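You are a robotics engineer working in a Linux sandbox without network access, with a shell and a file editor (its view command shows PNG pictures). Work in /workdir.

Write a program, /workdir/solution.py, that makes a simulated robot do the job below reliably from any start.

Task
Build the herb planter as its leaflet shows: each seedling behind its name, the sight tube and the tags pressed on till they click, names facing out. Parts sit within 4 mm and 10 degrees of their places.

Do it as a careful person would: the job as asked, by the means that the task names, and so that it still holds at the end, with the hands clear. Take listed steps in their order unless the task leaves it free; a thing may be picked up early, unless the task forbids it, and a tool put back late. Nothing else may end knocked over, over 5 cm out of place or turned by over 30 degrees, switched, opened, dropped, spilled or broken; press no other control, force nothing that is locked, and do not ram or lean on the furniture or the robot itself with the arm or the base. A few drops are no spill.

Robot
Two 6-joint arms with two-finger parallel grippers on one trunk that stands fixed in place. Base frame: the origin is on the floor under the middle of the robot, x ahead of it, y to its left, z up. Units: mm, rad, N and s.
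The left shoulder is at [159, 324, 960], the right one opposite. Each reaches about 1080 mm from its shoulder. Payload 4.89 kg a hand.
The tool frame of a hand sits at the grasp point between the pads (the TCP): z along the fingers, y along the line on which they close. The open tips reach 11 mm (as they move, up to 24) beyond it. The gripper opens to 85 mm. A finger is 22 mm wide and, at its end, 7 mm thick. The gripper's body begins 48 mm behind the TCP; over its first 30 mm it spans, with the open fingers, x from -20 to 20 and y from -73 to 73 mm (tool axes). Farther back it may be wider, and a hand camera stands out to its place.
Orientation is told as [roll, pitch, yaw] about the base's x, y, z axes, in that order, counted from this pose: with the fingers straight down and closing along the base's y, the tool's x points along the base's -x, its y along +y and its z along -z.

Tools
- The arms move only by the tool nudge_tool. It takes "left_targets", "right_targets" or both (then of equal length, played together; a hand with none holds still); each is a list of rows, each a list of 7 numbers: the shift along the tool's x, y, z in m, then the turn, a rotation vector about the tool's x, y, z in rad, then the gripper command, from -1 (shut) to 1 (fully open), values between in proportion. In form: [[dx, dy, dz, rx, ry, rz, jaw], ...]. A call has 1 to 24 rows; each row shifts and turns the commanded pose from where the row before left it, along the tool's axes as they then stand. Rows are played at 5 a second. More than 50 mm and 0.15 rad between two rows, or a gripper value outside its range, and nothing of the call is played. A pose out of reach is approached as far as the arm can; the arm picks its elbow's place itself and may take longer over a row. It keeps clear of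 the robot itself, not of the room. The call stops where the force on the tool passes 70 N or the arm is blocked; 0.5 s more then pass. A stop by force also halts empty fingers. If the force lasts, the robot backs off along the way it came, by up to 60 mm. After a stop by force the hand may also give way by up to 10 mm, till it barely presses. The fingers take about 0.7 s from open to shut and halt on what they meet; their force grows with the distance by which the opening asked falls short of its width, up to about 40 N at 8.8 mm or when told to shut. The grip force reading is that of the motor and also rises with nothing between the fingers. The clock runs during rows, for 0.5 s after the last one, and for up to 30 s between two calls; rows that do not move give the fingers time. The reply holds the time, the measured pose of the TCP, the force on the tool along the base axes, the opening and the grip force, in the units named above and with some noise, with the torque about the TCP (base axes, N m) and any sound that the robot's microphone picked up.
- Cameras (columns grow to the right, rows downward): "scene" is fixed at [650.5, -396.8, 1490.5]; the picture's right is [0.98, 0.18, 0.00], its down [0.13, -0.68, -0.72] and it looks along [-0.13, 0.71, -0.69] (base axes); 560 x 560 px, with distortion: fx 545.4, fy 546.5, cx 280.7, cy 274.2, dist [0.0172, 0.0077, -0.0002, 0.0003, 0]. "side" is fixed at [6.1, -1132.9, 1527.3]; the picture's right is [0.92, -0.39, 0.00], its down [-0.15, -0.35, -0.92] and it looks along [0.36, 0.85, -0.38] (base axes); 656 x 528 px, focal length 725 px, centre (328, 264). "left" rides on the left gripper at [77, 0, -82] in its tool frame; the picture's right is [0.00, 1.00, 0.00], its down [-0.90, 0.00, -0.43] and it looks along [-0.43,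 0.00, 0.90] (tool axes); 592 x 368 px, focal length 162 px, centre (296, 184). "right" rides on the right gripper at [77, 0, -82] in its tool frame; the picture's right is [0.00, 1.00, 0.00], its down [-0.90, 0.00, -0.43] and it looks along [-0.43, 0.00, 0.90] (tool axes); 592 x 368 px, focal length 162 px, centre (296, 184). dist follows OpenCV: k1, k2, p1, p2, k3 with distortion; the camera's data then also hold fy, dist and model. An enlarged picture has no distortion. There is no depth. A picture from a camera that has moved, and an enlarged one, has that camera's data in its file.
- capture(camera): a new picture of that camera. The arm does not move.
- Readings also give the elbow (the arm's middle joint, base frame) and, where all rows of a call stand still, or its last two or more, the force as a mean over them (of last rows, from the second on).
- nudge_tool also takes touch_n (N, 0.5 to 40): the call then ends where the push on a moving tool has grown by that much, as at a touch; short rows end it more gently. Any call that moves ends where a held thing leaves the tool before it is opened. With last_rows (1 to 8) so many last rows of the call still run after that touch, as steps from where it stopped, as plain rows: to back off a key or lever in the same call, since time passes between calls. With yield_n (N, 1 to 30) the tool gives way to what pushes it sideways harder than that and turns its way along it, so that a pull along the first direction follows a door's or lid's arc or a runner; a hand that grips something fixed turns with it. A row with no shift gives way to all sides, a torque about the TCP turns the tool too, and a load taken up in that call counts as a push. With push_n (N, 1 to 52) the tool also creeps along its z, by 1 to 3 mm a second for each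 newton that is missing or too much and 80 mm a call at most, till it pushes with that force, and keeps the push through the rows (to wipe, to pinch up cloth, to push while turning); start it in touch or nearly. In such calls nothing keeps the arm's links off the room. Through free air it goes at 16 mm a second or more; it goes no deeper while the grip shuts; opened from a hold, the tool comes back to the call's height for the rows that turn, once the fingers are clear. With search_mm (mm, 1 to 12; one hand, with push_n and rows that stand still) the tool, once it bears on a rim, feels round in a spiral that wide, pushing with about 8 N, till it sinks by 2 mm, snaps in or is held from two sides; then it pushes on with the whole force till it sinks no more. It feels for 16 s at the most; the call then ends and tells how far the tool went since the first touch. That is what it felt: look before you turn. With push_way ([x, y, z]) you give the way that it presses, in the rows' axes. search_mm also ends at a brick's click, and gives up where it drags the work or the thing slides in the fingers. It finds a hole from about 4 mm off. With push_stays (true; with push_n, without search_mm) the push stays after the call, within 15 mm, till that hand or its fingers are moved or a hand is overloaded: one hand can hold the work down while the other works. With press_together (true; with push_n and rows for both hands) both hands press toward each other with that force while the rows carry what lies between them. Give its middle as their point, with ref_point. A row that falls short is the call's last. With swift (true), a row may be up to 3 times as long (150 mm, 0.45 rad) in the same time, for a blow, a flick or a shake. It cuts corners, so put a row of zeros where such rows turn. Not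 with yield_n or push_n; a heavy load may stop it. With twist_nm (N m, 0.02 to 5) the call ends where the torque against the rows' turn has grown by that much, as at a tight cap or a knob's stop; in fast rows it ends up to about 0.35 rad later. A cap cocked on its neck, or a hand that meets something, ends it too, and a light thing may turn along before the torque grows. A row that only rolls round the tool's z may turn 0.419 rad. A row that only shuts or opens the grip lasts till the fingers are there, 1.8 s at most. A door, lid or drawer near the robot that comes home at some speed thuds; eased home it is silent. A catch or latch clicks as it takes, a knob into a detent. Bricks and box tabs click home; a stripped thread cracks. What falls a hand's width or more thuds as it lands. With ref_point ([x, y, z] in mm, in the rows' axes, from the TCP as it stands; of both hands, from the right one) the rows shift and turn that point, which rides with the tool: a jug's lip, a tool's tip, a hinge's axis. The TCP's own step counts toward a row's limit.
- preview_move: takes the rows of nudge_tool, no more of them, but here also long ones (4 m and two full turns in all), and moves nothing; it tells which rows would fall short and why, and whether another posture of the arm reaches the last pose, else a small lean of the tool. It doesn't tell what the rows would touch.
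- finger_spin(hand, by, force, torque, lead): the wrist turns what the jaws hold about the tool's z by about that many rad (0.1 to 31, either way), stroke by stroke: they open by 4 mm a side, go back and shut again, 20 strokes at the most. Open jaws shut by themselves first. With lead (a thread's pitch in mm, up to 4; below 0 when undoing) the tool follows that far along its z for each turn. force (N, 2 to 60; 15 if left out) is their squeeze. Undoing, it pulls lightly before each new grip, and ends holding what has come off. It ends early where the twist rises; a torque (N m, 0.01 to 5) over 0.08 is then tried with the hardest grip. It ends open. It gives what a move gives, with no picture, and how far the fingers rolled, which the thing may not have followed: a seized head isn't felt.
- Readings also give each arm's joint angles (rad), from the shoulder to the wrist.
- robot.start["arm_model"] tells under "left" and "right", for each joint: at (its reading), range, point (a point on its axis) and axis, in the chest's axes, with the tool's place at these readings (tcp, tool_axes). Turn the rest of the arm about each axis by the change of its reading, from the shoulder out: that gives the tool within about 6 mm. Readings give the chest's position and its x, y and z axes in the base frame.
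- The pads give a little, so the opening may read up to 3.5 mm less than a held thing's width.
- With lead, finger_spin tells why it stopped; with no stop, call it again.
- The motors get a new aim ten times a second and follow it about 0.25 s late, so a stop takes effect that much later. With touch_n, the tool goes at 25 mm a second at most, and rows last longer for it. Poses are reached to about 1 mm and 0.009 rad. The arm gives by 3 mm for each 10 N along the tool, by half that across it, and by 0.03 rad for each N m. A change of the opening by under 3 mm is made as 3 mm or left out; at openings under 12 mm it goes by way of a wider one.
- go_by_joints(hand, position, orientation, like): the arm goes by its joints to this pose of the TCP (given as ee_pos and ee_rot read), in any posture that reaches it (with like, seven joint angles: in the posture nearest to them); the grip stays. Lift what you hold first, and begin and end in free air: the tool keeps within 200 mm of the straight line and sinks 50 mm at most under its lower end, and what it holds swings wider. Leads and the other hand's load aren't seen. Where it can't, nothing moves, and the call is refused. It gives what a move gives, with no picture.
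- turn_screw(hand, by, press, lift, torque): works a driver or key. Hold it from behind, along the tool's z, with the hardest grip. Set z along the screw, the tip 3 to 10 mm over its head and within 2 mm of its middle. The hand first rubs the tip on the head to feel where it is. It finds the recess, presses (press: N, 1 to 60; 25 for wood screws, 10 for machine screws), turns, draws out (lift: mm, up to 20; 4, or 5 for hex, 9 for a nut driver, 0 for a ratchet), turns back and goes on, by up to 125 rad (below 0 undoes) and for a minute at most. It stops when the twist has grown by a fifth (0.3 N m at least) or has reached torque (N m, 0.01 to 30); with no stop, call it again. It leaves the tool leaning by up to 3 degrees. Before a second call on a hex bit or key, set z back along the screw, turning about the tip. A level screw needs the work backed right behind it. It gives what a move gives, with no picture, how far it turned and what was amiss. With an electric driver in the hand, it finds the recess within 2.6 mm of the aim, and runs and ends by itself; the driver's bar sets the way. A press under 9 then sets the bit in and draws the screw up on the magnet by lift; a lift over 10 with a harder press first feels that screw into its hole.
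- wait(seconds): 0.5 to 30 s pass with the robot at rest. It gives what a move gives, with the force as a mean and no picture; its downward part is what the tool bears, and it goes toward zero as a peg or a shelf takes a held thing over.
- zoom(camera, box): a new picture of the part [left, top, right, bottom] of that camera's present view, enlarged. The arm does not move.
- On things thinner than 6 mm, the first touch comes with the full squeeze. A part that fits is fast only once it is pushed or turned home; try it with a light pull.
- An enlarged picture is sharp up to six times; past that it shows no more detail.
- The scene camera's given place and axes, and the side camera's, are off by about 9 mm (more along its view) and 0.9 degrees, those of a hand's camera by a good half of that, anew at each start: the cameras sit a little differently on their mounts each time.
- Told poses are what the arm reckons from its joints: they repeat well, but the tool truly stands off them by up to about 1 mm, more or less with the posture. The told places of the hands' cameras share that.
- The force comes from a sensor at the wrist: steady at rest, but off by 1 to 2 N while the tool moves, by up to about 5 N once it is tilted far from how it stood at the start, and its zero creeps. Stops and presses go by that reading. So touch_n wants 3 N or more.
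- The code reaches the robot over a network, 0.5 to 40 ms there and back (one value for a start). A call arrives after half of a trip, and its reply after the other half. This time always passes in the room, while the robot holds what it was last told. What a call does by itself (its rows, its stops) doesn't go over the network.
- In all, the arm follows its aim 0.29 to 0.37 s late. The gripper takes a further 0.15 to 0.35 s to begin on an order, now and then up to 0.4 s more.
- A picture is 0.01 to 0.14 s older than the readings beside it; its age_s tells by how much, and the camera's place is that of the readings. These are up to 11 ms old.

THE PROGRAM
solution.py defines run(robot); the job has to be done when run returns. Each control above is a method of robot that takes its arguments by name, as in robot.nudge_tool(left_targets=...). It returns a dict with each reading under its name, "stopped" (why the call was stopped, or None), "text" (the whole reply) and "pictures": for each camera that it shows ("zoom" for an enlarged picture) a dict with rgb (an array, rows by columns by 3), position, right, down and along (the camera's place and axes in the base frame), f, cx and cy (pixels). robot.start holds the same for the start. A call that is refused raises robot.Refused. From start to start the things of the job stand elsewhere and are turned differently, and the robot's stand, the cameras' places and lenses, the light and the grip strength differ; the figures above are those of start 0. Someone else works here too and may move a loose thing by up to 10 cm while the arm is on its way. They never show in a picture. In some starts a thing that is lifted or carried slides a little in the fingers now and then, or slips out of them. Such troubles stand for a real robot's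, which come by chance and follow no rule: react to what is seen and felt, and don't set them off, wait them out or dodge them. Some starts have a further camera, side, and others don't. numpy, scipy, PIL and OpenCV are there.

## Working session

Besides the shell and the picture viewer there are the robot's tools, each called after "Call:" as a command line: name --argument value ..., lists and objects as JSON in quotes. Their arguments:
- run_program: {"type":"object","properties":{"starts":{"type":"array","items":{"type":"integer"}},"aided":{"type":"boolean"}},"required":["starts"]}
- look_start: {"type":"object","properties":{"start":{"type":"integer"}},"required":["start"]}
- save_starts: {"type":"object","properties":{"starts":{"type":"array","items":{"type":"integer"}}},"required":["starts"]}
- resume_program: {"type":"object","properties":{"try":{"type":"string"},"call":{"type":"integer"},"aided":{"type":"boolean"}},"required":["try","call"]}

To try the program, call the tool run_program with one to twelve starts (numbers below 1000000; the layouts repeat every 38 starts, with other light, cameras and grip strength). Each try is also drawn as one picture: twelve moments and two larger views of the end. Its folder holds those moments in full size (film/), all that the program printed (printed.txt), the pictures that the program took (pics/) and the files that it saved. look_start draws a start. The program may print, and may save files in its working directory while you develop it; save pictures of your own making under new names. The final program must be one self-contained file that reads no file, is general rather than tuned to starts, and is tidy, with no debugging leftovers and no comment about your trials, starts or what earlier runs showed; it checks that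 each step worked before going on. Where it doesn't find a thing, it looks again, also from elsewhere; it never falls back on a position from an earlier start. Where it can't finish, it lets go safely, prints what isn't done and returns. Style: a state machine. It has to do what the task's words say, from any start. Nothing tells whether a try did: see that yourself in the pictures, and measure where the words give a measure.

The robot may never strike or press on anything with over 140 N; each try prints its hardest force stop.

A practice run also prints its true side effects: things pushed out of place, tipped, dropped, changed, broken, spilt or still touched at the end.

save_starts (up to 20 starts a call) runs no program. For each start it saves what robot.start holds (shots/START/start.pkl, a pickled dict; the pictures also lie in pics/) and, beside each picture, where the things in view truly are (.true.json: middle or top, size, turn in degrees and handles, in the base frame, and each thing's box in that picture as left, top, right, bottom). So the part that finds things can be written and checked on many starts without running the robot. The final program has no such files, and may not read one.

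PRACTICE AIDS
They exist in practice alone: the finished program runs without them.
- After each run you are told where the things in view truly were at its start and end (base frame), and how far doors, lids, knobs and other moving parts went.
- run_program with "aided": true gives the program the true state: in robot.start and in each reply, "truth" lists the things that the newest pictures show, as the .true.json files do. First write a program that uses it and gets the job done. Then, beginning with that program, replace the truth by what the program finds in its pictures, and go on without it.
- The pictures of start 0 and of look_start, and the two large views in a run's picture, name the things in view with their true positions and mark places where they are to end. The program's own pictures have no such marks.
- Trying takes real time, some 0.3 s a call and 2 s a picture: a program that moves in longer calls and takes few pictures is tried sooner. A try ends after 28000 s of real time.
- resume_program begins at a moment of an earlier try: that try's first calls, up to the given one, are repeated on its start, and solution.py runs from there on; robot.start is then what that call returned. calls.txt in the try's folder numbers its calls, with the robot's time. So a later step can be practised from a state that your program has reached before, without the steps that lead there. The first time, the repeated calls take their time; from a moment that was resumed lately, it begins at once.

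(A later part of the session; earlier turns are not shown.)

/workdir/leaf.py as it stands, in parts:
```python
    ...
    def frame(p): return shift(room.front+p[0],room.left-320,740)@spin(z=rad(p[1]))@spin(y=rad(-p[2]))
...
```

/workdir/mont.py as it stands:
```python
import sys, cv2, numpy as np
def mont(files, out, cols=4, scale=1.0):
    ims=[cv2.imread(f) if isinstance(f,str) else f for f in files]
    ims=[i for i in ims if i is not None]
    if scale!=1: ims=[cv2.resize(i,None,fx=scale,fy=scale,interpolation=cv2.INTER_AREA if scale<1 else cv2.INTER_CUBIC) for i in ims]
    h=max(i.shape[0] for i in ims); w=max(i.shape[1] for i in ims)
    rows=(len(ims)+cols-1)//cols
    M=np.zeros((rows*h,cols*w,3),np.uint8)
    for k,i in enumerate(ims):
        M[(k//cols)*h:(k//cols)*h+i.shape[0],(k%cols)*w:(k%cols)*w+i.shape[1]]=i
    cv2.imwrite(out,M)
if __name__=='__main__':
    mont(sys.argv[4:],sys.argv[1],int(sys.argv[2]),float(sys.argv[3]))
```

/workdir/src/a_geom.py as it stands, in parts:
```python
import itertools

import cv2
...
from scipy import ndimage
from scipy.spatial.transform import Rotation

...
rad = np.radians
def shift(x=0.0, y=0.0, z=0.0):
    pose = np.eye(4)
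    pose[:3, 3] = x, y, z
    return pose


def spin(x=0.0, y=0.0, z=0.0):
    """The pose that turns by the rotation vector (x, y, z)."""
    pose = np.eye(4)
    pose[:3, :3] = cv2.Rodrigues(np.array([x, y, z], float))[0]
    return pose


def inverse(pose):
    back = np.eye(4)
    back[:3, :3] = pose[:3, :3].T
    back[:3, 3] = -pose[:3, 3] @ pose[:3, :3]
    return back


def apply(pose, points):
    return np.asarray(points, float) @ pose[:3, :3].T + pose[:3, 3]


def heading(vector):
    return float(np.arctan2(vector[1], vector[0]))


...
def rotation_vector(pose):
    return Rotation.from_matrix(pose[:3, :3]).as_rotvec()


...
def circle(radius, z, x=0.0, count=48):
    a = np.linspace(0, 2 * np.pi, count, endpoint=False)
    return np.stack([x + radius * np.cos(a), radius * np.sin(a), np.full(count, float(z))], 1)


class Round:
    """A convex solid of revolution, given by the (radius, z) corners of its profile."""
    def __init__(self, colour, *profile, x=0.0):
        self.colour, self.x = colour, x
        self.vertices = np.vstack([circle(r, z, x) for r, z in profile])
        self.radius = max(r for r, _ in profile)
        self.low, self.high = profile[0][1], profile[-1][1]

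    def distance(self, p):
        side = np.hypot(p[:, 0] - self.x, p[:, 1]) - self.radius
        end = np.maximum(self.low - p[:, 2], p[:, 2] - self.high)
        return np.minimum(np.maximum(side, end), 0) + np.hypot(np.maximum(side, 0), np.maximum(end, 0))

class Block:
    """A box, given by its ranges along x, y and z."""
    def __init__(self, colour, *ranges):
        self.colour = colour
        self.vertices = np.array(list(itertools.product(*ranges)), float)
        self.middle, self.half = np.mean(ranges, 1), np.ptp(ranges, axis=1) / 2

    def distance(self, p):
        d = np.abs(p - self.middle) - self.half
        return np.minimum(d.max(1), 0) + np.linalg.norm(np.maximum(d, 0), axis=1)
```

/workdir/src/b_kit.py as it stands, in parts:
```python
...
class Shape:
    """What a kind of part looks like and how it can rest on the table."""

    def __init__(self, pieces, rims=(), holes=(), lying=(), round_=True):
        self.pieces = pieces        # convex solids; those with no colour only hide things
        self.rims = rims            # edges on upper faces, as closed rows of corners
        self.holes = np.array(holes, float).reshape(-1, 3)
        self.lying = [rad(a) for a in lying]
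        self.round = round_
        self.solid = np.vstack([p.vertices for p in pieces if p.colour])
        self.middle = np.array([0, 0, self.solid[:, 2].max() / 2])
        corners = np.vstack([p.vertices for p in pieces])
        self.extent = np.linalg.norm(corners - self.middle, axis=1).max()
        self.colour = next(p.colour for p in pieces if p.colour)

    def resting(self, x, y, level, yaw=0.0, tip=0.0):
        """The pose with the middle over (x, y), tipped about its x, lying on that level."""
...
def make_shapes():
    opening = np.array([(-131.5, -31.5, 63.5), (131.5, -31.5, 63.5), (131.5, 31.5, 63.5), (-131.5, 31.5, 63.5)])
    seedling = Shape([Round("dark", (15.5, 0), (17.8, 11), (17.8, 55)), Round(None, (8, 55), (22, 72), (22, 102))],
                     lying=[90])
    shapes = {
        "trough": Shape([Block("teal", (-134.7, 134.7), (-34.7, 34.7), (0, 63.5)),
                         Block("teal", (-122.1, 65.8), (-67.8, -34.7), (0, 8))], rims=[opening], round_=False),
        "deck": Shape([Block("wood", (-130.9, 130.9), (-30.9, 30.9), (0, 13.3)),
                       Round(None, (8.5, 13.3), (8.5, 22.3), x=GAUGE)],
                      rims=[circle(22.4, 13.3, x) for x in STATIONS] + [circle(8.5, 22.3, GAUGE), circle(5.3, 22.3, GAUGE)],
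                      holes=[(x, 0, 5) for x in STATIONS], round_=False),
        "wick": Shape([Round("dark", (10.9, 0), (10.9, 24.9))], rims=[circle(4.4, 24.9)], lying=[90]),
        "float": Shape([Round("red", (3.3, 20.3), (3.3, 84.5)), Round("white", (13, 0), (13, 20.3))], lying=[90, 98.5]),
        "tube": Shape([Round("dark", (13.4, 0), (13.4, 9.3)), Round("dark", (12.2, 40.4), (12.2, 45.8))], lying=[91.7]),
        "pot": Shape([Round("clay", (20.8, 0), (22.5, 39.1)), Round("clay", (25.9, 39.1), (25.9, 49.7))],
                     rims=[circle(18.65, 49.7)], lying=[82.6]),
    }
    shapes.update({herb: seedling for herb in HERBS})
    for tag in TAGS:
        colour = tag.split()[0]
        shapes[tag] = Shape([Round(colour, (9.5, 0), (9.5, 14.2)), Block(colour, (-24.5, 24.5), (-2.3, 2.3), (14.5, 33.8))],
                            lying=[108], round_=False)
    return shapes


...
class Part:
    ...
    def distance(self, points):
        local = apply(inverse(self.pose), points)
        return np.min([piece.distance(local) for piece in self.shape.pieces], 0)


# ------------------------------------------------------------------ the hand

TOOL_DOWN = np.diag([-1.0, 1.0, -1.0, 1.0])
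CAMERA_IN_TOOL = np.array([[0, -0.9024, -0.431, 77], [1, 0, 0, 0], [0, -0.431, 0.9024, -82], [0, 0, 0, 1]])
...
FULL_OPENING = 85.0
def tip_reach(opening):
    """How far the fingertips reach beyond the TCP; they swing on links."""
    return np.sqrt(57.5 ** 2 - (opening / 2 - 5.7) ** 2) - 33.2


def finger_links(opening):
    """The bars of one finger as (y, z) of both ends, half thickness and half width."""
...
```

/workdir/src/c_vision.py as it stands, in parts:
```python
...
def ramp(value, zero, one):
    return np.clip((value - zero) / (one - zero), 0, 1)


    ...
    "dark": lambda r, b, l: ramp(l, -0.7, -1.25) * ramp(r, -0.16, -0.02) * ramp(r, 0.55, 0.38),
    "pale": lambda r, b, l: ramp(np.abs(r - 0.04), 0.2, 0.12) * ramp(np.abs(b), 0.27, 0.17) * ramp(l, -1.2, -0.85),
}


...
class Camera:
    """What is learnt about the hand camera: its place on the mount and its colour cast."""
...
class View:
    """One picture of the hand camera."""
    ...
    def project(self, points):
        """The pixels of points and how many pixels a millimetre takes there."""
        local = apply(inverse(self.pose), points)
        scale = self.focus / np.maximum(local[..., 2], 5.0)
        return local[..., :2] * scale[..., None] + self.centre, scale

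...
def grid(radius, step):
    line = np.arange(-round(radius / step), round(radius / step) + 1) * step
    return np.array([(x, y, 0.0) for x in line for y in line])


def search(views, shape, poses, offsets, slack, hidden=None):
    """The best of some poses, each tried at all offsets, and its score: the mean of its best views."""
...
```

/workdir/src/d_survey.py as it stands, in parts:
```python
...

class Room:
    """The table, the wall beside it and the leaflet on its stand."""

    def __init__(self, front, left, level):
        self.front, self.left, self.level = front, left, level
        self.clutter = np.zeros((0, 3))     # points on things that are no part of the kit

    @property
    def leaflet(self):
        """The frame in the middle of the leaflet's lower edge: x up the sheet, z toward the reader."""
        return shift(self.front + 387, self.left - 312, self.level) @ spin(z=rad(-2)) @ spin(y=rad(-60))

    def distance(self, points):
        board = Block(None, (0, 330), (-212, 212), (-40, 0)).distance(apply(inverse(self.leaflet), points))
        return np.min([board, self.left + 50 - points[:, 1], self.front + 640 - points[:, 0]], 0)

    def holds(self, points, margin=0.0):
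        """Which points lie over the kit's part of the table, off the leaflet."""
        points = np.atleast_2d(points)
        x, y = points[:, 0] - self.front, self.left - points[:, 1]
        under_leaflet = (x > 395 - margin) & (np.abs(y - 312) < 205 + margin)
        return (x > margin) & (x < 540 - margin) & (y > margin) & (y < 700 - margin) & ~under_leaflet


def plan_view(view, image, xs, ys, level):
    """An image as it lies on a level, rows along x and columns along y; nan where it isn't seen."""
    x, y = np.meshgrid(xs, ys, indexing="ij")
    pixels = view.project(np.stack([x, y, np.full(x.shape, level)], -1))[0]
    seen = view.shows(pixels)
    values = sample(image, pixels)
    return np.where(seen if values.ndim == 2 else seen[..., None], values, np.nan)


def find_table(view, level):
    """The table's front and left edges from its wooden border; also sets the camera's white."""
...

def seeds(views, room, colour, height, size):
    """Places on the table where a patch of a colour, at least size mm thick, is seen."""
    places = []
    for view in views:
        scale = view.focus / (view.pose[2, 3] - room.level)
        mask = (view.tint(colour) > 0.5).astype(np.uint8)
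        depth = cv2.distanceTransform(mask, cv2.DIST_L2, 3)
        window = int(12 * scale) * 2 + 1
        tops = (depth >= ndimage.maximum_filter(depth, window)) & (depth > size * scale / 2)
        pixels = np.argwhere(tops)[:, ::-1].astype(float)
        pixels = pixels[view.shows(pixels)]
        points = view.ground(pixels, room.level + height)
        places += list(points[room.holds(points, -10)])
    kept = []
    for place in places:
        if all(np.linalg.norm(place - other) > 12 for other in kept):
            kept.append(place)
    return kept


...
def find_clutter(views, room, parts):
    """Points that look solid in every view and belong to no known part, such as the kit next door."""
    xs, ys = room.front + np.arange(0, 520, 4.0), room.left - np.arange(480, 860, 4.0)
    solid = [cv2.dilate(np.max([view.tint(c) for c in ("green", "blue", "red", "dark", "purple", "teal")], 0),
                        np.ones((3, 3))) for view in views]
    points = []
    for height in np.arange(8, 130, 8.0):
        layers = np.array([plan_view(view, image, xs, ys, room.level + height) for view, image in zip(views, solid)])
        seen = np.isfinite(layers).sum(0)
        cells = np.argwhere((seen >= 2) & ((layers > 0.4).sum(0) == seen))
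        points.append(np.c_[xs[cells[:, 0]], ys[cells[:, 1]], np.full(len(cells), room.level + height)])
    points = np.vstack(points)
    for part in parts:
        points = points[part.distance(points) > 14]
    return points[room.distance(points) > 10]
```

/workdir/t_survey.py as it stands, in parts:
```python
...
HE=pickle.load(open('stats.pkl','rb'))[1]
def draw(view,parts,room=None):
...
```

View /workdir/v/a.png

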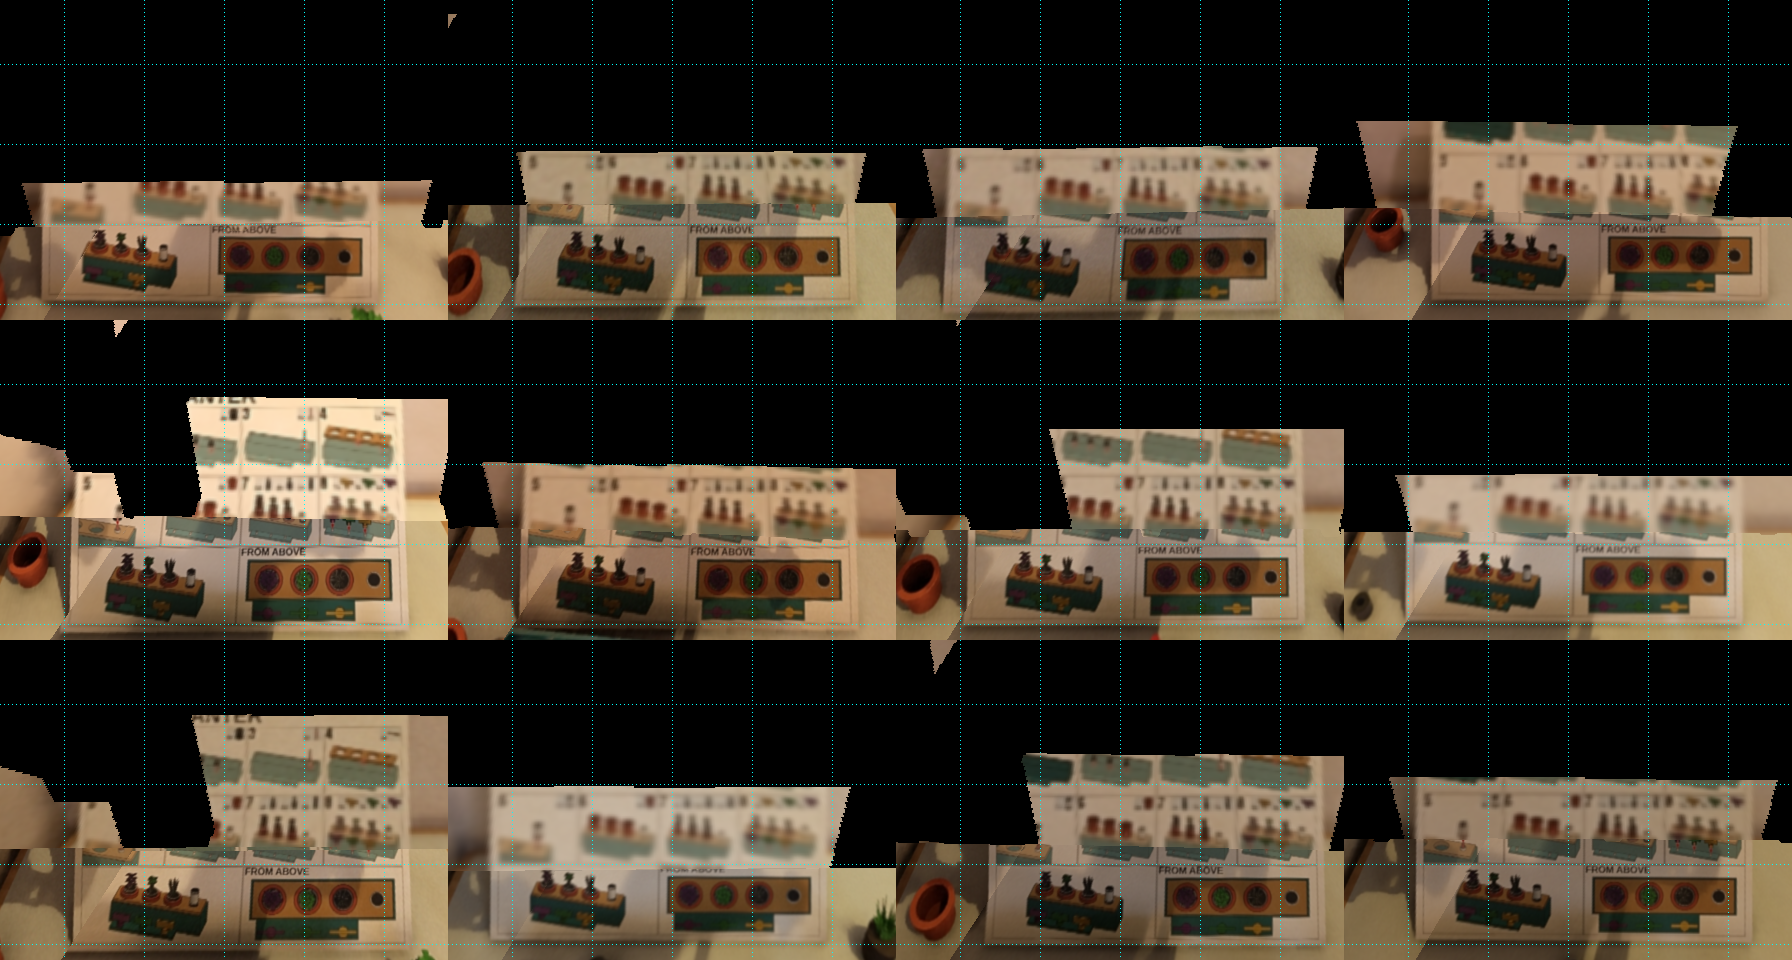

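```bash
cd /workdir
python3 - <<'EOF'
s=open('/workdir/src/b_kit.py').read()
s=s.replace('''    def __init__(self, pieces, rims=(), holes=(), lying=(), round_=True):
        self.pieces = pieces        # convex solids; those with no colour only hide things
''','''    def __init__(self, pieces, rims=(), holes=(), lying=(), round_=True, body=None):
        self.pieces = pieces        # convex solids; those with no colour only hide things
        self.body = body or pieces  # convex solids that the robot can bump into
''')
s=s.replace('''        self.colour = next(p.colour for p in pieces if p.colour)
''','''        self.colour = next(p.colour for p in pieces if p.colour)
        self.skin = np.vstack([p.skin() for p in self.body])
''')
s=s.replace('''    seedling = Shape(''','''    shelf = Block("teal", (-122.1, 65.8), (-67.8, -34.7), (0, 8))
    walls = [Block(None, (-134.7, 134.7), side, (0, 63.5)) for side in ((-34.7, -31.5), (31.5, 34.7))] \\
        + [Block(None, end, (-34.7, 34.7), (0, 63.5)) for end in ((-134.7, -131.5), (131.5, 134.7))]
    seedling = Shape(''')
s=s.replace('''        "trough": Shape([Block("teal", (-134.7, 134.7), (-34.7, 34.7), (0, 63.5)),
                         Block("teal", (-122.1, 65.8), (-67.8, -34.7), (0, 8))], rims=[opening], round_=False),
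''','''        "trough": Shape([Block("teal", (-134.7, 134.7), (-34.7, 34.7), (0, 63.5)), shelf],
                        rims=[opening], round_=False, body=walls + [shelf]),
''')
s=s.replace('''        "tube": Shape([Round("dark", (13.4, 0), (13.4, 9.3)), Round("dark", (12.2, 40.4), (12.2, 45.8))], lying=[91.7]),
''','''        "tube": Shape([Round("dark", (13.4, 0), (13.4, 9.3)), Round("dark", (12.2, 40.4), (12.2, 45.8))],
                      lying=[91.7], body=[Round(None, (13.4, 0), (13.4, 45.8))]),
''')
s=s.replace('''        local = apply(inverse(self.pose), points)
        return np.min([piece.distance(local) for piece in self.shape.pieces], 0)
''','''        local = apply(inverse(self.pose), points)
        return np.min([piece.distance(local) for piece in self.shape.pieces], 0)

    def gap(self, points):
        local = apply(inverse(self.pose), points)
        return np.min([piece.distance(local) for piece in self.shape.body], 0)
''')
s+='''

@functools.lru_cache(None)
def hand_balls(opening):
    """Rows of (x, y, z, radius) that fill the gripper and its camera, in the tool's frame."""
    balls = [(x, opening / 2 + y, tip_reach(opening), 0) for x in (-11, 11) for y in (0, 7)]
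    for start, end, thick, wide in finger_links(opening):
        along = np.linspace(start, end, int(np.hypot(*np.subtract(end, start)) / (1.8 * thick)) + 2)
        across = np.linspace(thick - wide, wide - thick, int((wide - thick) / (1.1 * thick)) + 2)
        balls += [(x, y, z, thick) for y, z in along for x in across]
    balls += [(0, 12, -66, 20), (0, 15, -100, 32), (-43, 7, -95, 16), (-43, 7, -110, 16)]
    balls += [(x, -y, z, r) for x, y, z, r in balls]
    return np.array(balls + [(0, 0, -122, 40), (50, 0, -112, 13), (77, 0, -100, 21)], float)
'''
open('/workdir/src/b_kit.py','w').write(s)
s=open('/workdir/src/a_geom.py').read()
s=s.replace('import itertools\n','import functools\nimport itertools\n')
s=s.replace('''        self.low, self.high = profile[0][1], profile[-1][1]
''','''        self.low, self.high = profile[0][1], profile[-1][1]

    def skin(self):
        levels = np.linspace(self.low, self.high, int((self.high - self.low) / 20) + 2)
        return np.vstack([circle(self.radius, z, self.x, 10) for z in levels])
''')
s=s.replace('''        self.middle, self.half = np.mean(ranges, 1), np.ptp(ranges, axis=1) / 2
''','''        self.middle, self.half = np.mean(ranges, 1), np.ptp(ranges, axis=1) / 2

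    def skin(self):
        return self.middle + list(itertools.product(*(np.linspace(-h, h, int(h / 10) + 2) for h in self.half)))
''')
open('/workdir/src/a_geom.py','w').write(s)
EOF
cat > src/e_arm.py <<'EOF'
# ------------------------------------------------------------------- the arm
# The left arm does all the work. Its joints are, from the shoulder out: swing,
# upper arm, elbow, wrist pitch, wrist side and roll.

ARM_BASE = np.array([60.0, 420.0, 960.0])
UPPER_ARM, FOREARM, WRIST, HAND = 425.0, 392.0, 100.0, 242.1
JOINT_RANGES = np.array([(-1.6, 1.6), (-1.55, 1.85), (0.25, 2.75), (-1.05, 4.65), (0.35, 2.8), (-2.95, 2.95)])
UP = np.array([0.0, 0.0, 1.0])


def arm_frames(joints):
    """For rows of joint angles: the tool's poses, and the arm's points and directions."""
    swing, upper, elbow, pitch, side, roll = (column[:, None] for column in np.atleast_2d(joints).T)
    ahead = np.c_[np.cos(swing), -np.sin(swing), 0 * swing]
    left = np.c_[np.sin(swing), np.cos(swing), 0 * swing]
    knee = ARM_BASE - 7 * left + UPPER_ARM * (np.sin(upper) * ahead + np.cos(upper) * UP)
    wrist = knee + FOREARM * (np.sin(upper + elbow) * ahead + np.cos(upper + elbow) * UP)
    link = np.cos(upper + elbow - pitch) * ahead - np.sin(upper + elbow - pitch) * UP
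    z = np.sin(side) * np.cross(left, link) - np.cos(side) * left
    x = np.sin(roll) * np.cross(z, link) - np.cos(roll) * link
    centre = wrist - 127 * left + WRIST * link
    tools = np.tile(np.eye(4), (len(z), 1, 1))
    tools[:, :3] = np.stack([x, np.cross(z, x), z, centre + HAND * z], 2)
    return tools, (knee, wrist, centre, left, link, z)


def joints_for(tools):
    """The joint angles for an array of tool poses; nan where a pose is out of reach."""
    tools = np.reshape(tools, (-1, 4, 4))
    x, z = tools[:, :3, 0], tools[:, :3, 2]
    centre = tools[:, :3, 3] - HAND * z - ARM_BASE
    with np.errstate(invalid="ignore", divide="ignore"):
        swing = -np.arctan2(centre[:, 1], centre[:, 0]) - np.arcsin(134 / np.hypot(centre[:, 0], centre[:, 1]))
        ahead = np.c_[np.cos(swing), -np.sin(swing), 0 * swing]
        left = np.c_[np.sin(swing), np.cos(swing), 0 * swing]
        link = np.cross(z, left)
        link /= np.linalg.norm(link, axis=1, keepdims=True)
        wrist = centre - WRIST * link
        out, up = (wrist * ahead).sum(1), wrist[:, 2]
        elbow = np.arccos((out ** 2 + up ** 2 - UPPER_ARM ** 2 - FOREARM ** 2) / (2 * UPPER_ARM * FOREARM))
        upper = np.arctan2(out, up) - np.arctan2(FOREARM * np.sin(elbow), UPPER_ARM + FOREARM * np.cos(elbow))
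        pitch = upper + elbow - np.arctan2(-link[:, 2], (link * ahead).sum(1))
        side = np.arccos(np.clip(-(z * left).sum(1), -1, 1))
        roll = np.arctan2((x * np.cross(z, link)).sum(1), -(x * link).sum(1))
        joints = np.c_[swing, upper, elbow, pitch, side, roll]
        joints[~((joints > JOINT_RANGES[:, 0]) & (joints < JOINT_RANGES[:, 1])).all(1)] = np.nan
    return joints


def arm_balls(joints):
    """For rows of joint angles: the middles of balls that fill the arm, and their radii."""
    knee, wrist, centre, left, link, z = arm_frames(joints)[1]
    balls = [(knee - way * left, 58) for way in (20, 80, 140)]
    balls += [(knee + share * (wrist - knee), 42) for share in np.linspace(0.15, 1, 8)]
    balls += [(wrist - way * left, 43) for way in (-20, 30, 80, 127)]
    balls += [(centre - way * link, 43) for way in (-10, 50, 110)]
    balls += [(centre + way * z, 43) for way in (-20, 40, 80)]
    return np.stack([middle for middle, _ in balls], 1), np.array([radius for _, radius in balls])


class Arm:
    """Moves the left hand through tool poses and keeps the newest readings."""

    def __init__(self, robot):
        self.robot, self.reading = robot, robot.start
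        self.opening = FULL_OPENING

    def tool(self, hand="left"):
        pose = shift(*self.reading[hand + "_ee_pos"])
        pose[:3, :3] = Rotation.from_euler("xyz", self.reading[hand + "_ee_rot"]).as_matrix()
        return pose @ TOOL_DOWN

    @property
    def joints(self):
        return np.delete(self.reading["left_joint angles"], 2)

    @property
    def width(self):
        return float(self.reading["left_opening"])

    @property
    def force(self):
        return np.array(self.reading["left_contact_force"], float)

    def play(self, poses, hand="left", **options):
        """Runs through poses that lie a row apart; returns why that was stopped, or None."""
        jaw = 2 * self.opening / FULL_OPENING - 1 if hand == "left" else 1.0
        for first in range(0, len(poses), 24):
            chain = [self.tool(hand), *poses[first:first + 24]]
            steps = [inverse(a) @ b for a, b in zip(chain, chain[1:])]
            rows = [[*(step[:3, 3] / 1000).tolist(), *rotation_vector(step).tolist(), jaw] for step in steps]
            self.reading = self.robot.nudge_tool(**{hand + "_targets": rows}, **options)
            if self.reading["stopped"]:
                return self.reading["stopped"]
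        return None

    def line(self, goal, step=30.0, hand="left", **options):
        """Goes straight to a pose, step mm a row."""
        return self.play(line_between(self.tool(hand), goal, step), hand, **options)

    def settle(self, goal):
        """Takes out what is left of the way to a near pose."""
        for _ in range(3):
            rest = inverse(self.tool()) @ goal
            if np.linalg.norm(rest[:3, 3]) < 0.2 and np.linalg.norm(rotation_vector(rest)) < 0.002:
                break
            self.play(line_between(self.tool(), goal, 10.0) + [goal])

    def grip(self, opening):
        self.opening = float(np.clip(opening, 0, FULL_OPENING))
        self.play([self.tool()] * 3)

    def rest(self, seconds=0.5):
        self.reading = self.robot.wait(seconds=seconds)


def line_between(start, goal, step):
    """Poses along the straight way from one pose to another, the last included."""
    way, turn = goal[:3, 3] - start[:3, 3], rotation_vector(inverse(start) @ goal)
    count = int(max(np.linalg.norm(way) / step, np.linalg.norm(turn) / (0.003 * step))) + 1
    return [shift(*way * share) @ start @ spin(*turn * share) for share in np.arange(1, count + 1) / count]


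def swing_between(start, goal):
    """Joint angles along the straight way in joint space, a row apart, gentle at both ends."""
    tools = arm_frames(np.linspace(start, goal, 12))[0]
    steps = np.linalg.inv(tools[:-1]) @ tools[1:]
    way = np.linalg.norm(steps[:, :3, 3], axis=1).max() * 11
    turn = Rotation.from_matrix(steps[:, :3, :3]).magnitude().max() * 11
    count = int(max(way / 42, turn / 0.13)) + 1
    shares = np.cumsum([0.5] + [1.0] * (count - 1) + [0.5]) / count
    return start + shares[:, None] * (goal - start)
EOF
cat > t_ik.py <<'EOF'
import glob,pickle
for f in sorted(glob.glob('src/[a-e]_*.py')): exec(open(f).read())
class R: pass
for d in ['runs/007_start0','runs/006_start4','runs/005_start4']:
  for s in pickle.load(open(d+'/shots.pkl','rb'))[::3]:
    r=R();r.start=s['read'];a=Arm(r)
    T=arm_frames(a.joints)[0][0];e=inverse(T)@a.tool()
    print(e[:3,3].round(1),rotation_vector(e).round(3),(joints_for(a.tool())[0]-a.joints).round(3))
print(len(hand_balls(50.)))
EOF
python3 t_ik.py
```

```text
[ 0.1 -0.5  0.4] [0.    0.001 0.002] [ 0.001  0.001  0.    -0.    -0.    -0.001]
[ 0.3 -0.5 -0.3] [ 0. -0.  0.] [ 0.    -0.001  0.001 -0.    -0.     0.   ]
[-0.1  0.7  0.4] [ 0. -0. -0.] [-0.001  0.     0.001  0.001 -0.    -0.001]
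[ 0.7  0.3 -0.6] [-0.001 -0.    -0.   ] [-0.    -0.001  0.001 -0.001  0.001  0.   ]
[-0.3 -0.6 -0.6] [ 0.002 -0.001  0.001] [-0.    -0.    -0.001 -0.    -0.002 -0.001]
[-0.2  0.5 -0.4] [-0.001 -0.001 -0.001] [-0.     0.    -0.001  0.001 -0.001  0.001]
[ 0.  -0.  -0.1] [-0.001 -0.002  0.002] [ 0.001  0.    -0.001 -0.     0.002 -0.001]
[-0.4 -0.2 -0.5] [-0.001 -0.    -0.   ] [ 0.001 -0.001  0.    -0.    -0.     0.001]
[-0.5 -0.5 -0.1] [ 0.     0.    -0.001] [-0.001  0.    -0.001 -0.    -0.     0.   ]
[0.3 0.1 0.3] [-0.001 -0.     0.001] [ 0.    -0.     0.001  0.001  0.001 -0.001]
[ 0.1 -0.4  0.2] [-0.002  0.001  0.   ] [ 0.     0.001 -0.002 -0.003 -0.     0.001]
[0.4 0.8 0.2] [-0.001 -0.    -0.001] [ 0.001 -0.     0.002 -0.     0.001  0.002]
[-0.1  0.1  0.4] [ 0.    -0.001 -0.001] [-0.     0.     0.001  0.002  0.001  0.001]
[-0.2 -0.6 -0.5] [-0.    -0.001 -0.   ] [ 0.001  0.    -0.001 -0.001  0.     0.001]
[ 0.  -0.4 -0.4] [-0.    -0.     0.002] [ 0.001 -0.    -0.    -0.001  0.    -0.001]
[ 0.  -0.4 -0.4] [-0.    -0.     0.002] [ 0.001 -0.    -0.    -0.001  0.    -0.001]
[-0.   0.6 -0.2] [-0.    -0.001  0.   ] [-0.001 -0.001  0.001  0.001  0.    -0.001]
[ 0.3 -0.2  0.4] [-0.001  0.002  0.   ] [ 0.001  0.001 -0.    -0.001  0.002  0.001]
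[-0.2 -0.   0.1] [-0.001 -0.     0.001] [ 0.001  0.001 -0.     0.001  0.001 -0.   ]
[-0.2 -0.   0.1] [-0.001 -0.     0.001] [ 0.001  0.001 -0.     0.001  0.001 -0.   ]
195
```

```bash
cd /workdir && cat > src/f_plan.py <<'EOF'
# ------------------------------------------------------------------ planning

class Grip:
    """How the fingers take a kind of part."""

    def __init__(self, width, tips, turns=None, lying_at=None, lying_width=None, lean=26):
        self.width, self.tips = width, tips     # of the standing part; tips is their height on it
        self.turns = turns                      # of the closing line from the part's y; None for any
        self.lying_at = lying_at                # where along a lying part the tips go
        self.lying_width = lying_width or width
        self.lean = rad(lean)                   # the most that the hand may lean to fit the part


GRIPS = {
    "wick": Grip(21.8, 10, lying_at=18),
    "float": Grip(6.6, 62, lying_at=18, lying_width=26),
    "deck": Grip(61.8, 7, turns=(0, np.pi), lean=1),
    "tube": Grip(26.8, 2.5, lying_at=27, lying_width=23),
    "pot": Grip(51.8, 41.5, lying_at=44),
    **{herb: Grip(35.6, 46, lying_at=38) for herb in HERBS},
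    **{tag: Grip(49, 21, turns=(np.pi / 2, -np.pi / 2), lying_at=22, lean=36) for tag in TAGS},
}
LEANS = rad([0, 9, -9, 17, -17, 25, -25, 35, -35, 45, -45, 55, -55])
TILTS = rad([20, 30, 38, 45, 52, 58, 64])
RISES = np.array([0.0, 10, 25, 45, 75])
AMPLE = 8.0                 # more room than this makes no pose better


def standing_grasp(grip, turn, lean):
    """The tool's pose in the frame of a standing part."""
    pivot = grip.tips + 8 * np.cos(lean) + 11 * abs(np.sin(lean))
    return shift(z=pivot) @ spin(z=turn) @ TOOL_DOWN @ spin(y=lean) @ shift(z=8 - tip_reach(grip.width))


def lying_grasp(grip, part, level, tilt, side):
    """The tool's pose in the frame of a lying part, leaning back toward the part's top end."""
    spot = apply(part.pose, (0, 0, grip.lying_at))
    spot[2] = max(level + 1.3, spot[2] - 11)
    turned = spin(z=heading(side * part.pose[:3, 2])) @ TOOL_DOWN @ spin(y=side * tilt)
    return inverse(part.pose) @ shift(*spot) @ turned @ shift(11 * side, 0, -tip_reach(grip.lying_width))


def raised(poses, heights):
    """Each pose at each height above itself, as an array of poses by heights."""
    lifted = np.repeat(np.reshape(poses, (-1, 1, 4, 4)), len(heights), 1)
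    lifted[..., 2, 3] += heights
    return lifted


class Move:
    """How one part is picked up and where it is put; a move that isn't final only sets it down better."""

    def __init__(self, part, grasp, width, opening, goal, final):
        self.part, self.grasp, self.width, self.opening = part, grasp, width, opening
        self.goal, self.final = goal, final


class Planner:
    def __init__(self, room, parts):
        self.room, self.parts = room, parts

    def gaps(self, points, radii, skip=None):
        """The least distance of each row of balls from the room and the parts."""
        flat, reach = points.reshape(-1, 3), np.tile(radii, len(points))
        gaps = np.minimum(self.room.distance(flat) - reach, 25)
        for part in self.parts:
            near = np.abs(flat - part.middle).max(1) - reach < part.shape.extent + 25
            if part is not skip and near.any():
                gaps[near] = np.minimum(gaps[near], part.gap(flat[near]) - reach[near])
        gaps[flat[:, 2] - 1.2 * reach < self.room.level + 0.3] = -5
        return gaps.reshape(len(points), -1).min(1)

    def clearance(self, tools, opening, part=None, held=None):
        """How much room the arm has at each tool pose; a part with a pose in the hand counts as carried."""
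        joints = joints_for(tools)
        result = np.full(len(joints), -99.0)
        good = np.isfinite(joints[:, 0])
        if good.any():
            balls = hand_balls(round(opening))
            if held is not None:
                skin = apply(held, part.shape.skin)
                balls = np.vstack([balls, np.c_[skin, np.zeros(len(skin))]])
            poses = np.reshape(tools, (-1, 4, 4))[good]
            points = balls[:, :3] @ poses[:, :3, :3].transpose(0, 2, 1) + poses[:, None, :3, 3]
            middles, radii = arm_balls(joints[good])
            own = np.linalg.norm(middles[:, 15:, :2] - ARM_BASE[:2], axis=2).min(1) - 215
            result[good] = np.min([self.gaps(points, balls[:, 3], part), self.gaps(middles, radii + 4, part), own], 0)
        return result.reshape(np.shape(tools)[:-2])

    def room_to_land(self, tools, part, width, opening):
        """The clearance for coming straight down to each tool pose and working the fingers there."""
        result = self.clearance(np.array(tools), width, part)
        good = result > 0
        if good.any():
            above = self.clearance(raised(np.array(tools)[good], RISES), opening, part).min(1)
            result[good] = np.minimum(result[good], above)
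        return np.minimum(result, AMPLE)

    def picks(self, part, roll):
        """The ways to pick a part up as (merit, grasp, width, opening, key); equal keys are put down alike."""
        grip = GRIPS[part.kind]
        if part.upright:
            width = grip.width
            ways = [(standing_grasp(grip, turn, lean), -9 * abs(lean), (lean, grip.turns and turn))
                    for lean in (LEANS if grip.lean > 0.1 else LEANS[:1])
                    for turn in grip.turns or np.arange(24) * np.pi / 12]
        else:
            width = grip.lying_width
            ways = [(lying_grasp(grip, part, self.room.level, tilt, side), -2 * tilt, (tilt, side))
                    for tilt in TILTS for side in (1, -1)]
        tools = np.array([part.pose @ grasp for grasp, _, _ in ways])
        twist = np.nan_to_num(np.abs(joints_for(tools)[:, 5] - roll))
        found = []
        for spare, cost in ((22, 0.0), (13, 1.5), (7, 4.0)):
            opening = min(width + spare, FULL_OPENING)
            room = self.room_to_land(tools, part, width, opening)
            found += [(gap + merit - cost - 0.5 * turn, grasp, width, opening, key)
                      for (grasp, merit, key), gap, turn in zip(ways, room, twist) if gap > 1]
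        best = {}
        for pick in sorted(found, key=lambda pick: pick[0]):
            best[pick[4]] = pick
        return sorted(best.values(), key=lambda pick: -pick[0])

    def landing(self, part, grasp, width, goal, turns):
        """The best turn of a goal about its upright for a grasp, as (merit, pose), or None."""
        goals = np.array([shift(*goal[:3, 3]) @ spin(z=turn) @ shift(*-goal[:3, 3]) @ goal for turn in turns])
        tools = goals @ grasp
        room = self.room_to_land(tools, part, width, width + 6)
        merits = np.where(room > 0.5, room - 0.8 * np.nan_to_num(np.abs(joints_for(tools)[:, 5])), -np.inf)
        index = merits.argmax()
        return (merits[index], goals[index]) if np.isfinite(merits[index]) else None

    def fitting(self, part, grasp, width, seat):
        """The best way to bring a grasped part to its seat."""
        if not part.shape.round:
            return self.landing(part, grasp, width, seat, [0.0])
        square = -heading(grasp[:3, 1])
        return self.landing(part, grasp, width, seat, square + np.arange(12) * np.pi / 6)

    def free_spots(self, part):
        """Open places on the table, the roomiest first."""
        xs, ys = self.room.front + np.arange(80, 290, 15), self.room.left - np.arange(170, 540, 15)
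        spots = np.array([(x, y, self.room.level + 10) for x in xs for y in ys])
        room = np.min([other.distance(spots) for other in self.parts if other is not part], 0)
        merits = np.minimum(room, 90) - 0.03 * np.linalg.norm(spots - part.middle, axis=1)
        kept = []
        for index in np.argsort(-merits):
            if room[index] > part.shape.solid[:, :2].max() + 18 and all(np.linalg.norm(spots[index] - s) > 60 for s in kept):
                kept.append(spots[index])
        return kept[:3]

    def set_down(self, part, grasp, width, tip=None, spots=None):
        """The best way to put a grasped part on a free spot: upright, or else as it lies."""
        ways = []
        for x, y, _ in self.free_spots(part) if spots is None else spots:
            if tip is not None:
                pose, turns = shift(*(x, y) - part.middle[:2]) @ part.pose, rad([-30, 0, 30]) - heading(-tip)
            else:
                pose = shift(x, y, self.room.level)
                turns = rad(np.arange(0, 360, 30) if part.shape.round else np.arange(-180, 1, 30))
            ways.append(self.landing(part, grasp, width, pose, turns))
        return max(filter(None, ways), key=lambda way: way[0], default=None)

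    def move(self, part, seat, roll):
        """The move that brings a part to its seat, or else to where it can be taken better."""
        picks = self.picks(part, roll)
        spots = self.free_spots(part)
        direct = [pick for pick in picks if part.upright and abs(pick[4][0]) < GRIPS[part.kind].lean]
        stages = [(direct, True, lambda *held: self.fitting(part, *held, seat)),
                  (picks, False, lambda *held: self.set_down(part, *held, None, spots))]
        if not part.upright:
            stages.append((picks, False, lambda *held: self.set_down(part, *held, part.pose[:3, 2], spots)))
        for choices, final, finish in stages:
            best = None
            for merit, grasp, width, opening, _ in choices:
                if best and merit + AMPLE < best[0] + 1:
                    break
                way = finish(grasp, width)
                if way and (best is None or merit + way[0] > best[0]):
                    best = merit + way[0], Move(part, grasp, width, opening, way[1], final)
            if best:
                return best[1]
        return None

    def route(self, start, goal, opening, part=None, held=None):
        """Tool poses, a row apart, that lead from one pose to another clear of everything; or None."""
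        below = hand_balls(round(opening))[:, :3]
        if held is not None:
            below = np.vstack([below, apply(held, part.shape.skin)])
        skip = part if held is not None else None
        ends = joints_for([start, goal])
        if not np.isfinite(ends).all():
            return None

        def ways():
            if np.linalg.norm((goal - start)[:2, 3]) < 30:
                yield arm_frames(swing_between(*ends))[0]
            for by_hub, height in ((False, 118), (False, 155), (True, 155), (True, 220)):
                tops = [shift(z=max(0, self.room.level + height - apply(end, below)[:, 2].min())) @ end
                        for end in (start, goal)]
                stops = list(joints_for(tops))
                if by_hub:
                    hub = shift(self.room.front + 190, self.room.left - 330, self.room.level + height + 70)
                    middle = joints_for(hub @ TOOL_DOWN)[0]
                    stops[1:1] = [np.r_[middle[:5], stop[5]] for stop in stops]
                if np.isfinite(stops).all():
                    swings = [arm_frames(swing_between(a, b))[0] for a, b in zip(stops, stops[1:])]
                    yield np.concatenate([line_between(start, tops[0], 30), *swings, line_between(tops[1], goal, 30)])

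        needed = min(12, self.clearance(np.array([start, goal]), opening, skip, held).min() - 1)
        best = (min(needed, 0), None)
        for poses in ways():
            between = [line_between(a, b, 20)[0] for a, b in zip(poses, poses[1:])]
            gap = self.clearance(np.array([*poses, *between]), opening, skip, held).min()
            if gap >= needed:
                return list(poses)
            if gap > best[0]:
                best = (gap, list(poses))
        return best[1]
EOF
python3 - <<'EOF'
s=open('/workdir/src/d_survey.py').read()
a=s.index('class Room:');b=s.index('def plan_view')
s=s[:a]+'''SHEET = Block(None, (-5, 302), (-213, 213), (-6, 2))
SHEET_STAND = Block(None, (15, 250), (-213, 213), (0, 30))
SHEET_SLOPE = spin(y=rad(-62))
SHEET_DRAWING = Shape([Block("print", (36, 84), (-190.5, -13), (0, 0)), Block("print", (12.5, 36), (-145.5, -20.5), (0, 0))])


class Room:
    """The table, the walls behind and beside it, and the leaflet on its stand."""

    def __init__(self, front, left, level):
        self.front, self.left, self.level = front, left, level
        self.leaflet = shift(front + 403, left - 330, level)    # the middle of its lower edge
        self.clutter = None                                     # points on things that are no part of the kit

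    def distance(self, points):
        local = apply(inverse(self.leaflet), points)
        sheet = SHEET.distance(apply(inverse(SHEET_SLOPE), local))
        mount = np.hypot(np.maximum(points[:, 0] - 215, 0), np.maximum(points[:, 2] - 810, 0))
        gaps = np.min([sheet, SHEET_STAND.distance(local), mount,
                       self.left + 48 - points[:, 1], self.front + 680 - points[:, 0]], 0)
        if self.clutter is not None:
            near = (points[:, 1] < self.clutter.maxes[1] + 70) & (points[:, 2] < self.clutter.maxes[2] + 70)
            gaps[near] = np.minimum(gaps[near], self.clutter.query(points[near], distance_upper_bound=80)[0] - 3)
        return gaps

    def holds(self, points, margin=0.0):
        """Which points lie over the kit's part of the table, off the leaflet."""
        points = np.atleast_2d(points)
        x, y = points[:, 0] - self.front, self.left - points[:, 1]
        local = apply(inverse(self.leaflet), points)
        under_leaflet = (local[:, 0] > -margin) & (np.abs(local[:, 1]) < 205 + margin)
        return (x > margin) & (x < 540 - margin) & (y > margin) & (y < 700 - margin) & ~under_leaflet


'''+s[b:]
s=s.replace('''def seeds(''','''def find_leaflet(views, room):
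    """Places the leaflet by its drawing of the planter from above; tells whether that was seen."""
    score, pose = search(views, SHEET_DRAWING, [room.leaflet @ SHEET_SLOPE], grid(66, 3), 3.0)
    if score > 0.3:
        room.leaflet = shift(*pose[:3, 3])
    return score > 0.3


def seeds(''')
s=s.replace('''    return points[room.distance(points) > 10]
''','''    points = points[room.distance(points) > 10]
    return cKDTree(points) if len(points) else None
''')
open('/workdir/src/d_survey.py','w').write(s)
s=open('/workdir/src/c_vision.py').read()
s=s.replace('''ramp(l, -1.2, -0.85),
}''','''ramp(l, -1.2, -0.85),
    "print": lambda r, b, l: np.maximum(ramp(l, -0.9, -1.4), ramp(r, -0.05, -0.2)),
}''')
open('/workdir/src/c_vision.py','w').write(s)
s=open('/workdir/src/a_geom.py').read()
s=s.replace('from scipy.spatial.transform','from scipy.spatial import cKDTree\nfrom scipy.spatial.transform')
open('/workdir/src/a_geom.py','w').write(s)
EOF
cat > leaf.py <<'EOF'
exec(open('t_survey.py').read().split("if __name__")[0])
ims=[]
for d in sorted(glob.glob('runs/007_start*'))[:12]:
    S=pickle.load(open(d+'/shots.pkl','rb'));he,O=HE[d];cam=Camera();cam.mount=shift(*he[:3])@spin(*he[3:]/100)
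    V=[View(s['pic'],cam,85) for s in S]
    room=find_table(V[0],740.)
    sc,p=search([V[0],V[3],V[4]], SHEET_DRAWING, [room.leaflet @ SHEET_SLOPE], grid(66, 3), 3.0)
    find_leaflet([V[0],V[3],V[4]],room)
    parts=[Part(k+' tag' if k in('purple','green','yellow') else k,T) for k,T in O]
    t=time.time();c=find_clutter(V[:5],room,parts)
    print(d[9:],round(sc,2),p[:2,3]-(room.front,room.left),c and c.n,round(time.time()-t,1))
    for i in(0,1,4):
        im=draw(V[i],[Part('wick',np.eye(4))])
        q=V[i].project(apply(room.leaflet@SHEET_SLOPE,[(0,-210,0),(0,210,0),(297,210,0),(297,-210,0)]))[0];cv2.polylines(im,[q.astype(np.int32)],True,(255,255,0))
        if c is not None:
            for u in V[i].project(c.data)[0]:
                if abs(u).max()<2000: cv2.circle(im,(int(u[0]),int(u[1])),0,(255,0,255))
        ims.append(im)
mont(ims[:12],'v/a.png',3,.8)
EOF
python3 leaf.py
```

```text
start0 0.23 [ 394. -300.] 7596 0.2
start1 0.22 [ 403. -348.] 9262 0.2
start10 0.28 [ 403. -312.] 8366 0.2
start14 0.31 [ 406. -372.] 13293 0.2
start15 0.33 [ 376. -336.] 9894 0.2
start18 0.27 [ 406. -348.] 6672 0.2
start21 0.26 [ 403. -339.] 9262 0.2
start23 0.19 [ 421. -339.] 5480 0.2
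start27 0.23 [ 400. -339.] 9144 0.2
start31 0.21 [ 412. -312.] 7501 0.2
start5 0.26 [ 397. -375.] 23783 0.2
start7 0.26 [ 400. -351.] 28606 0.2
```

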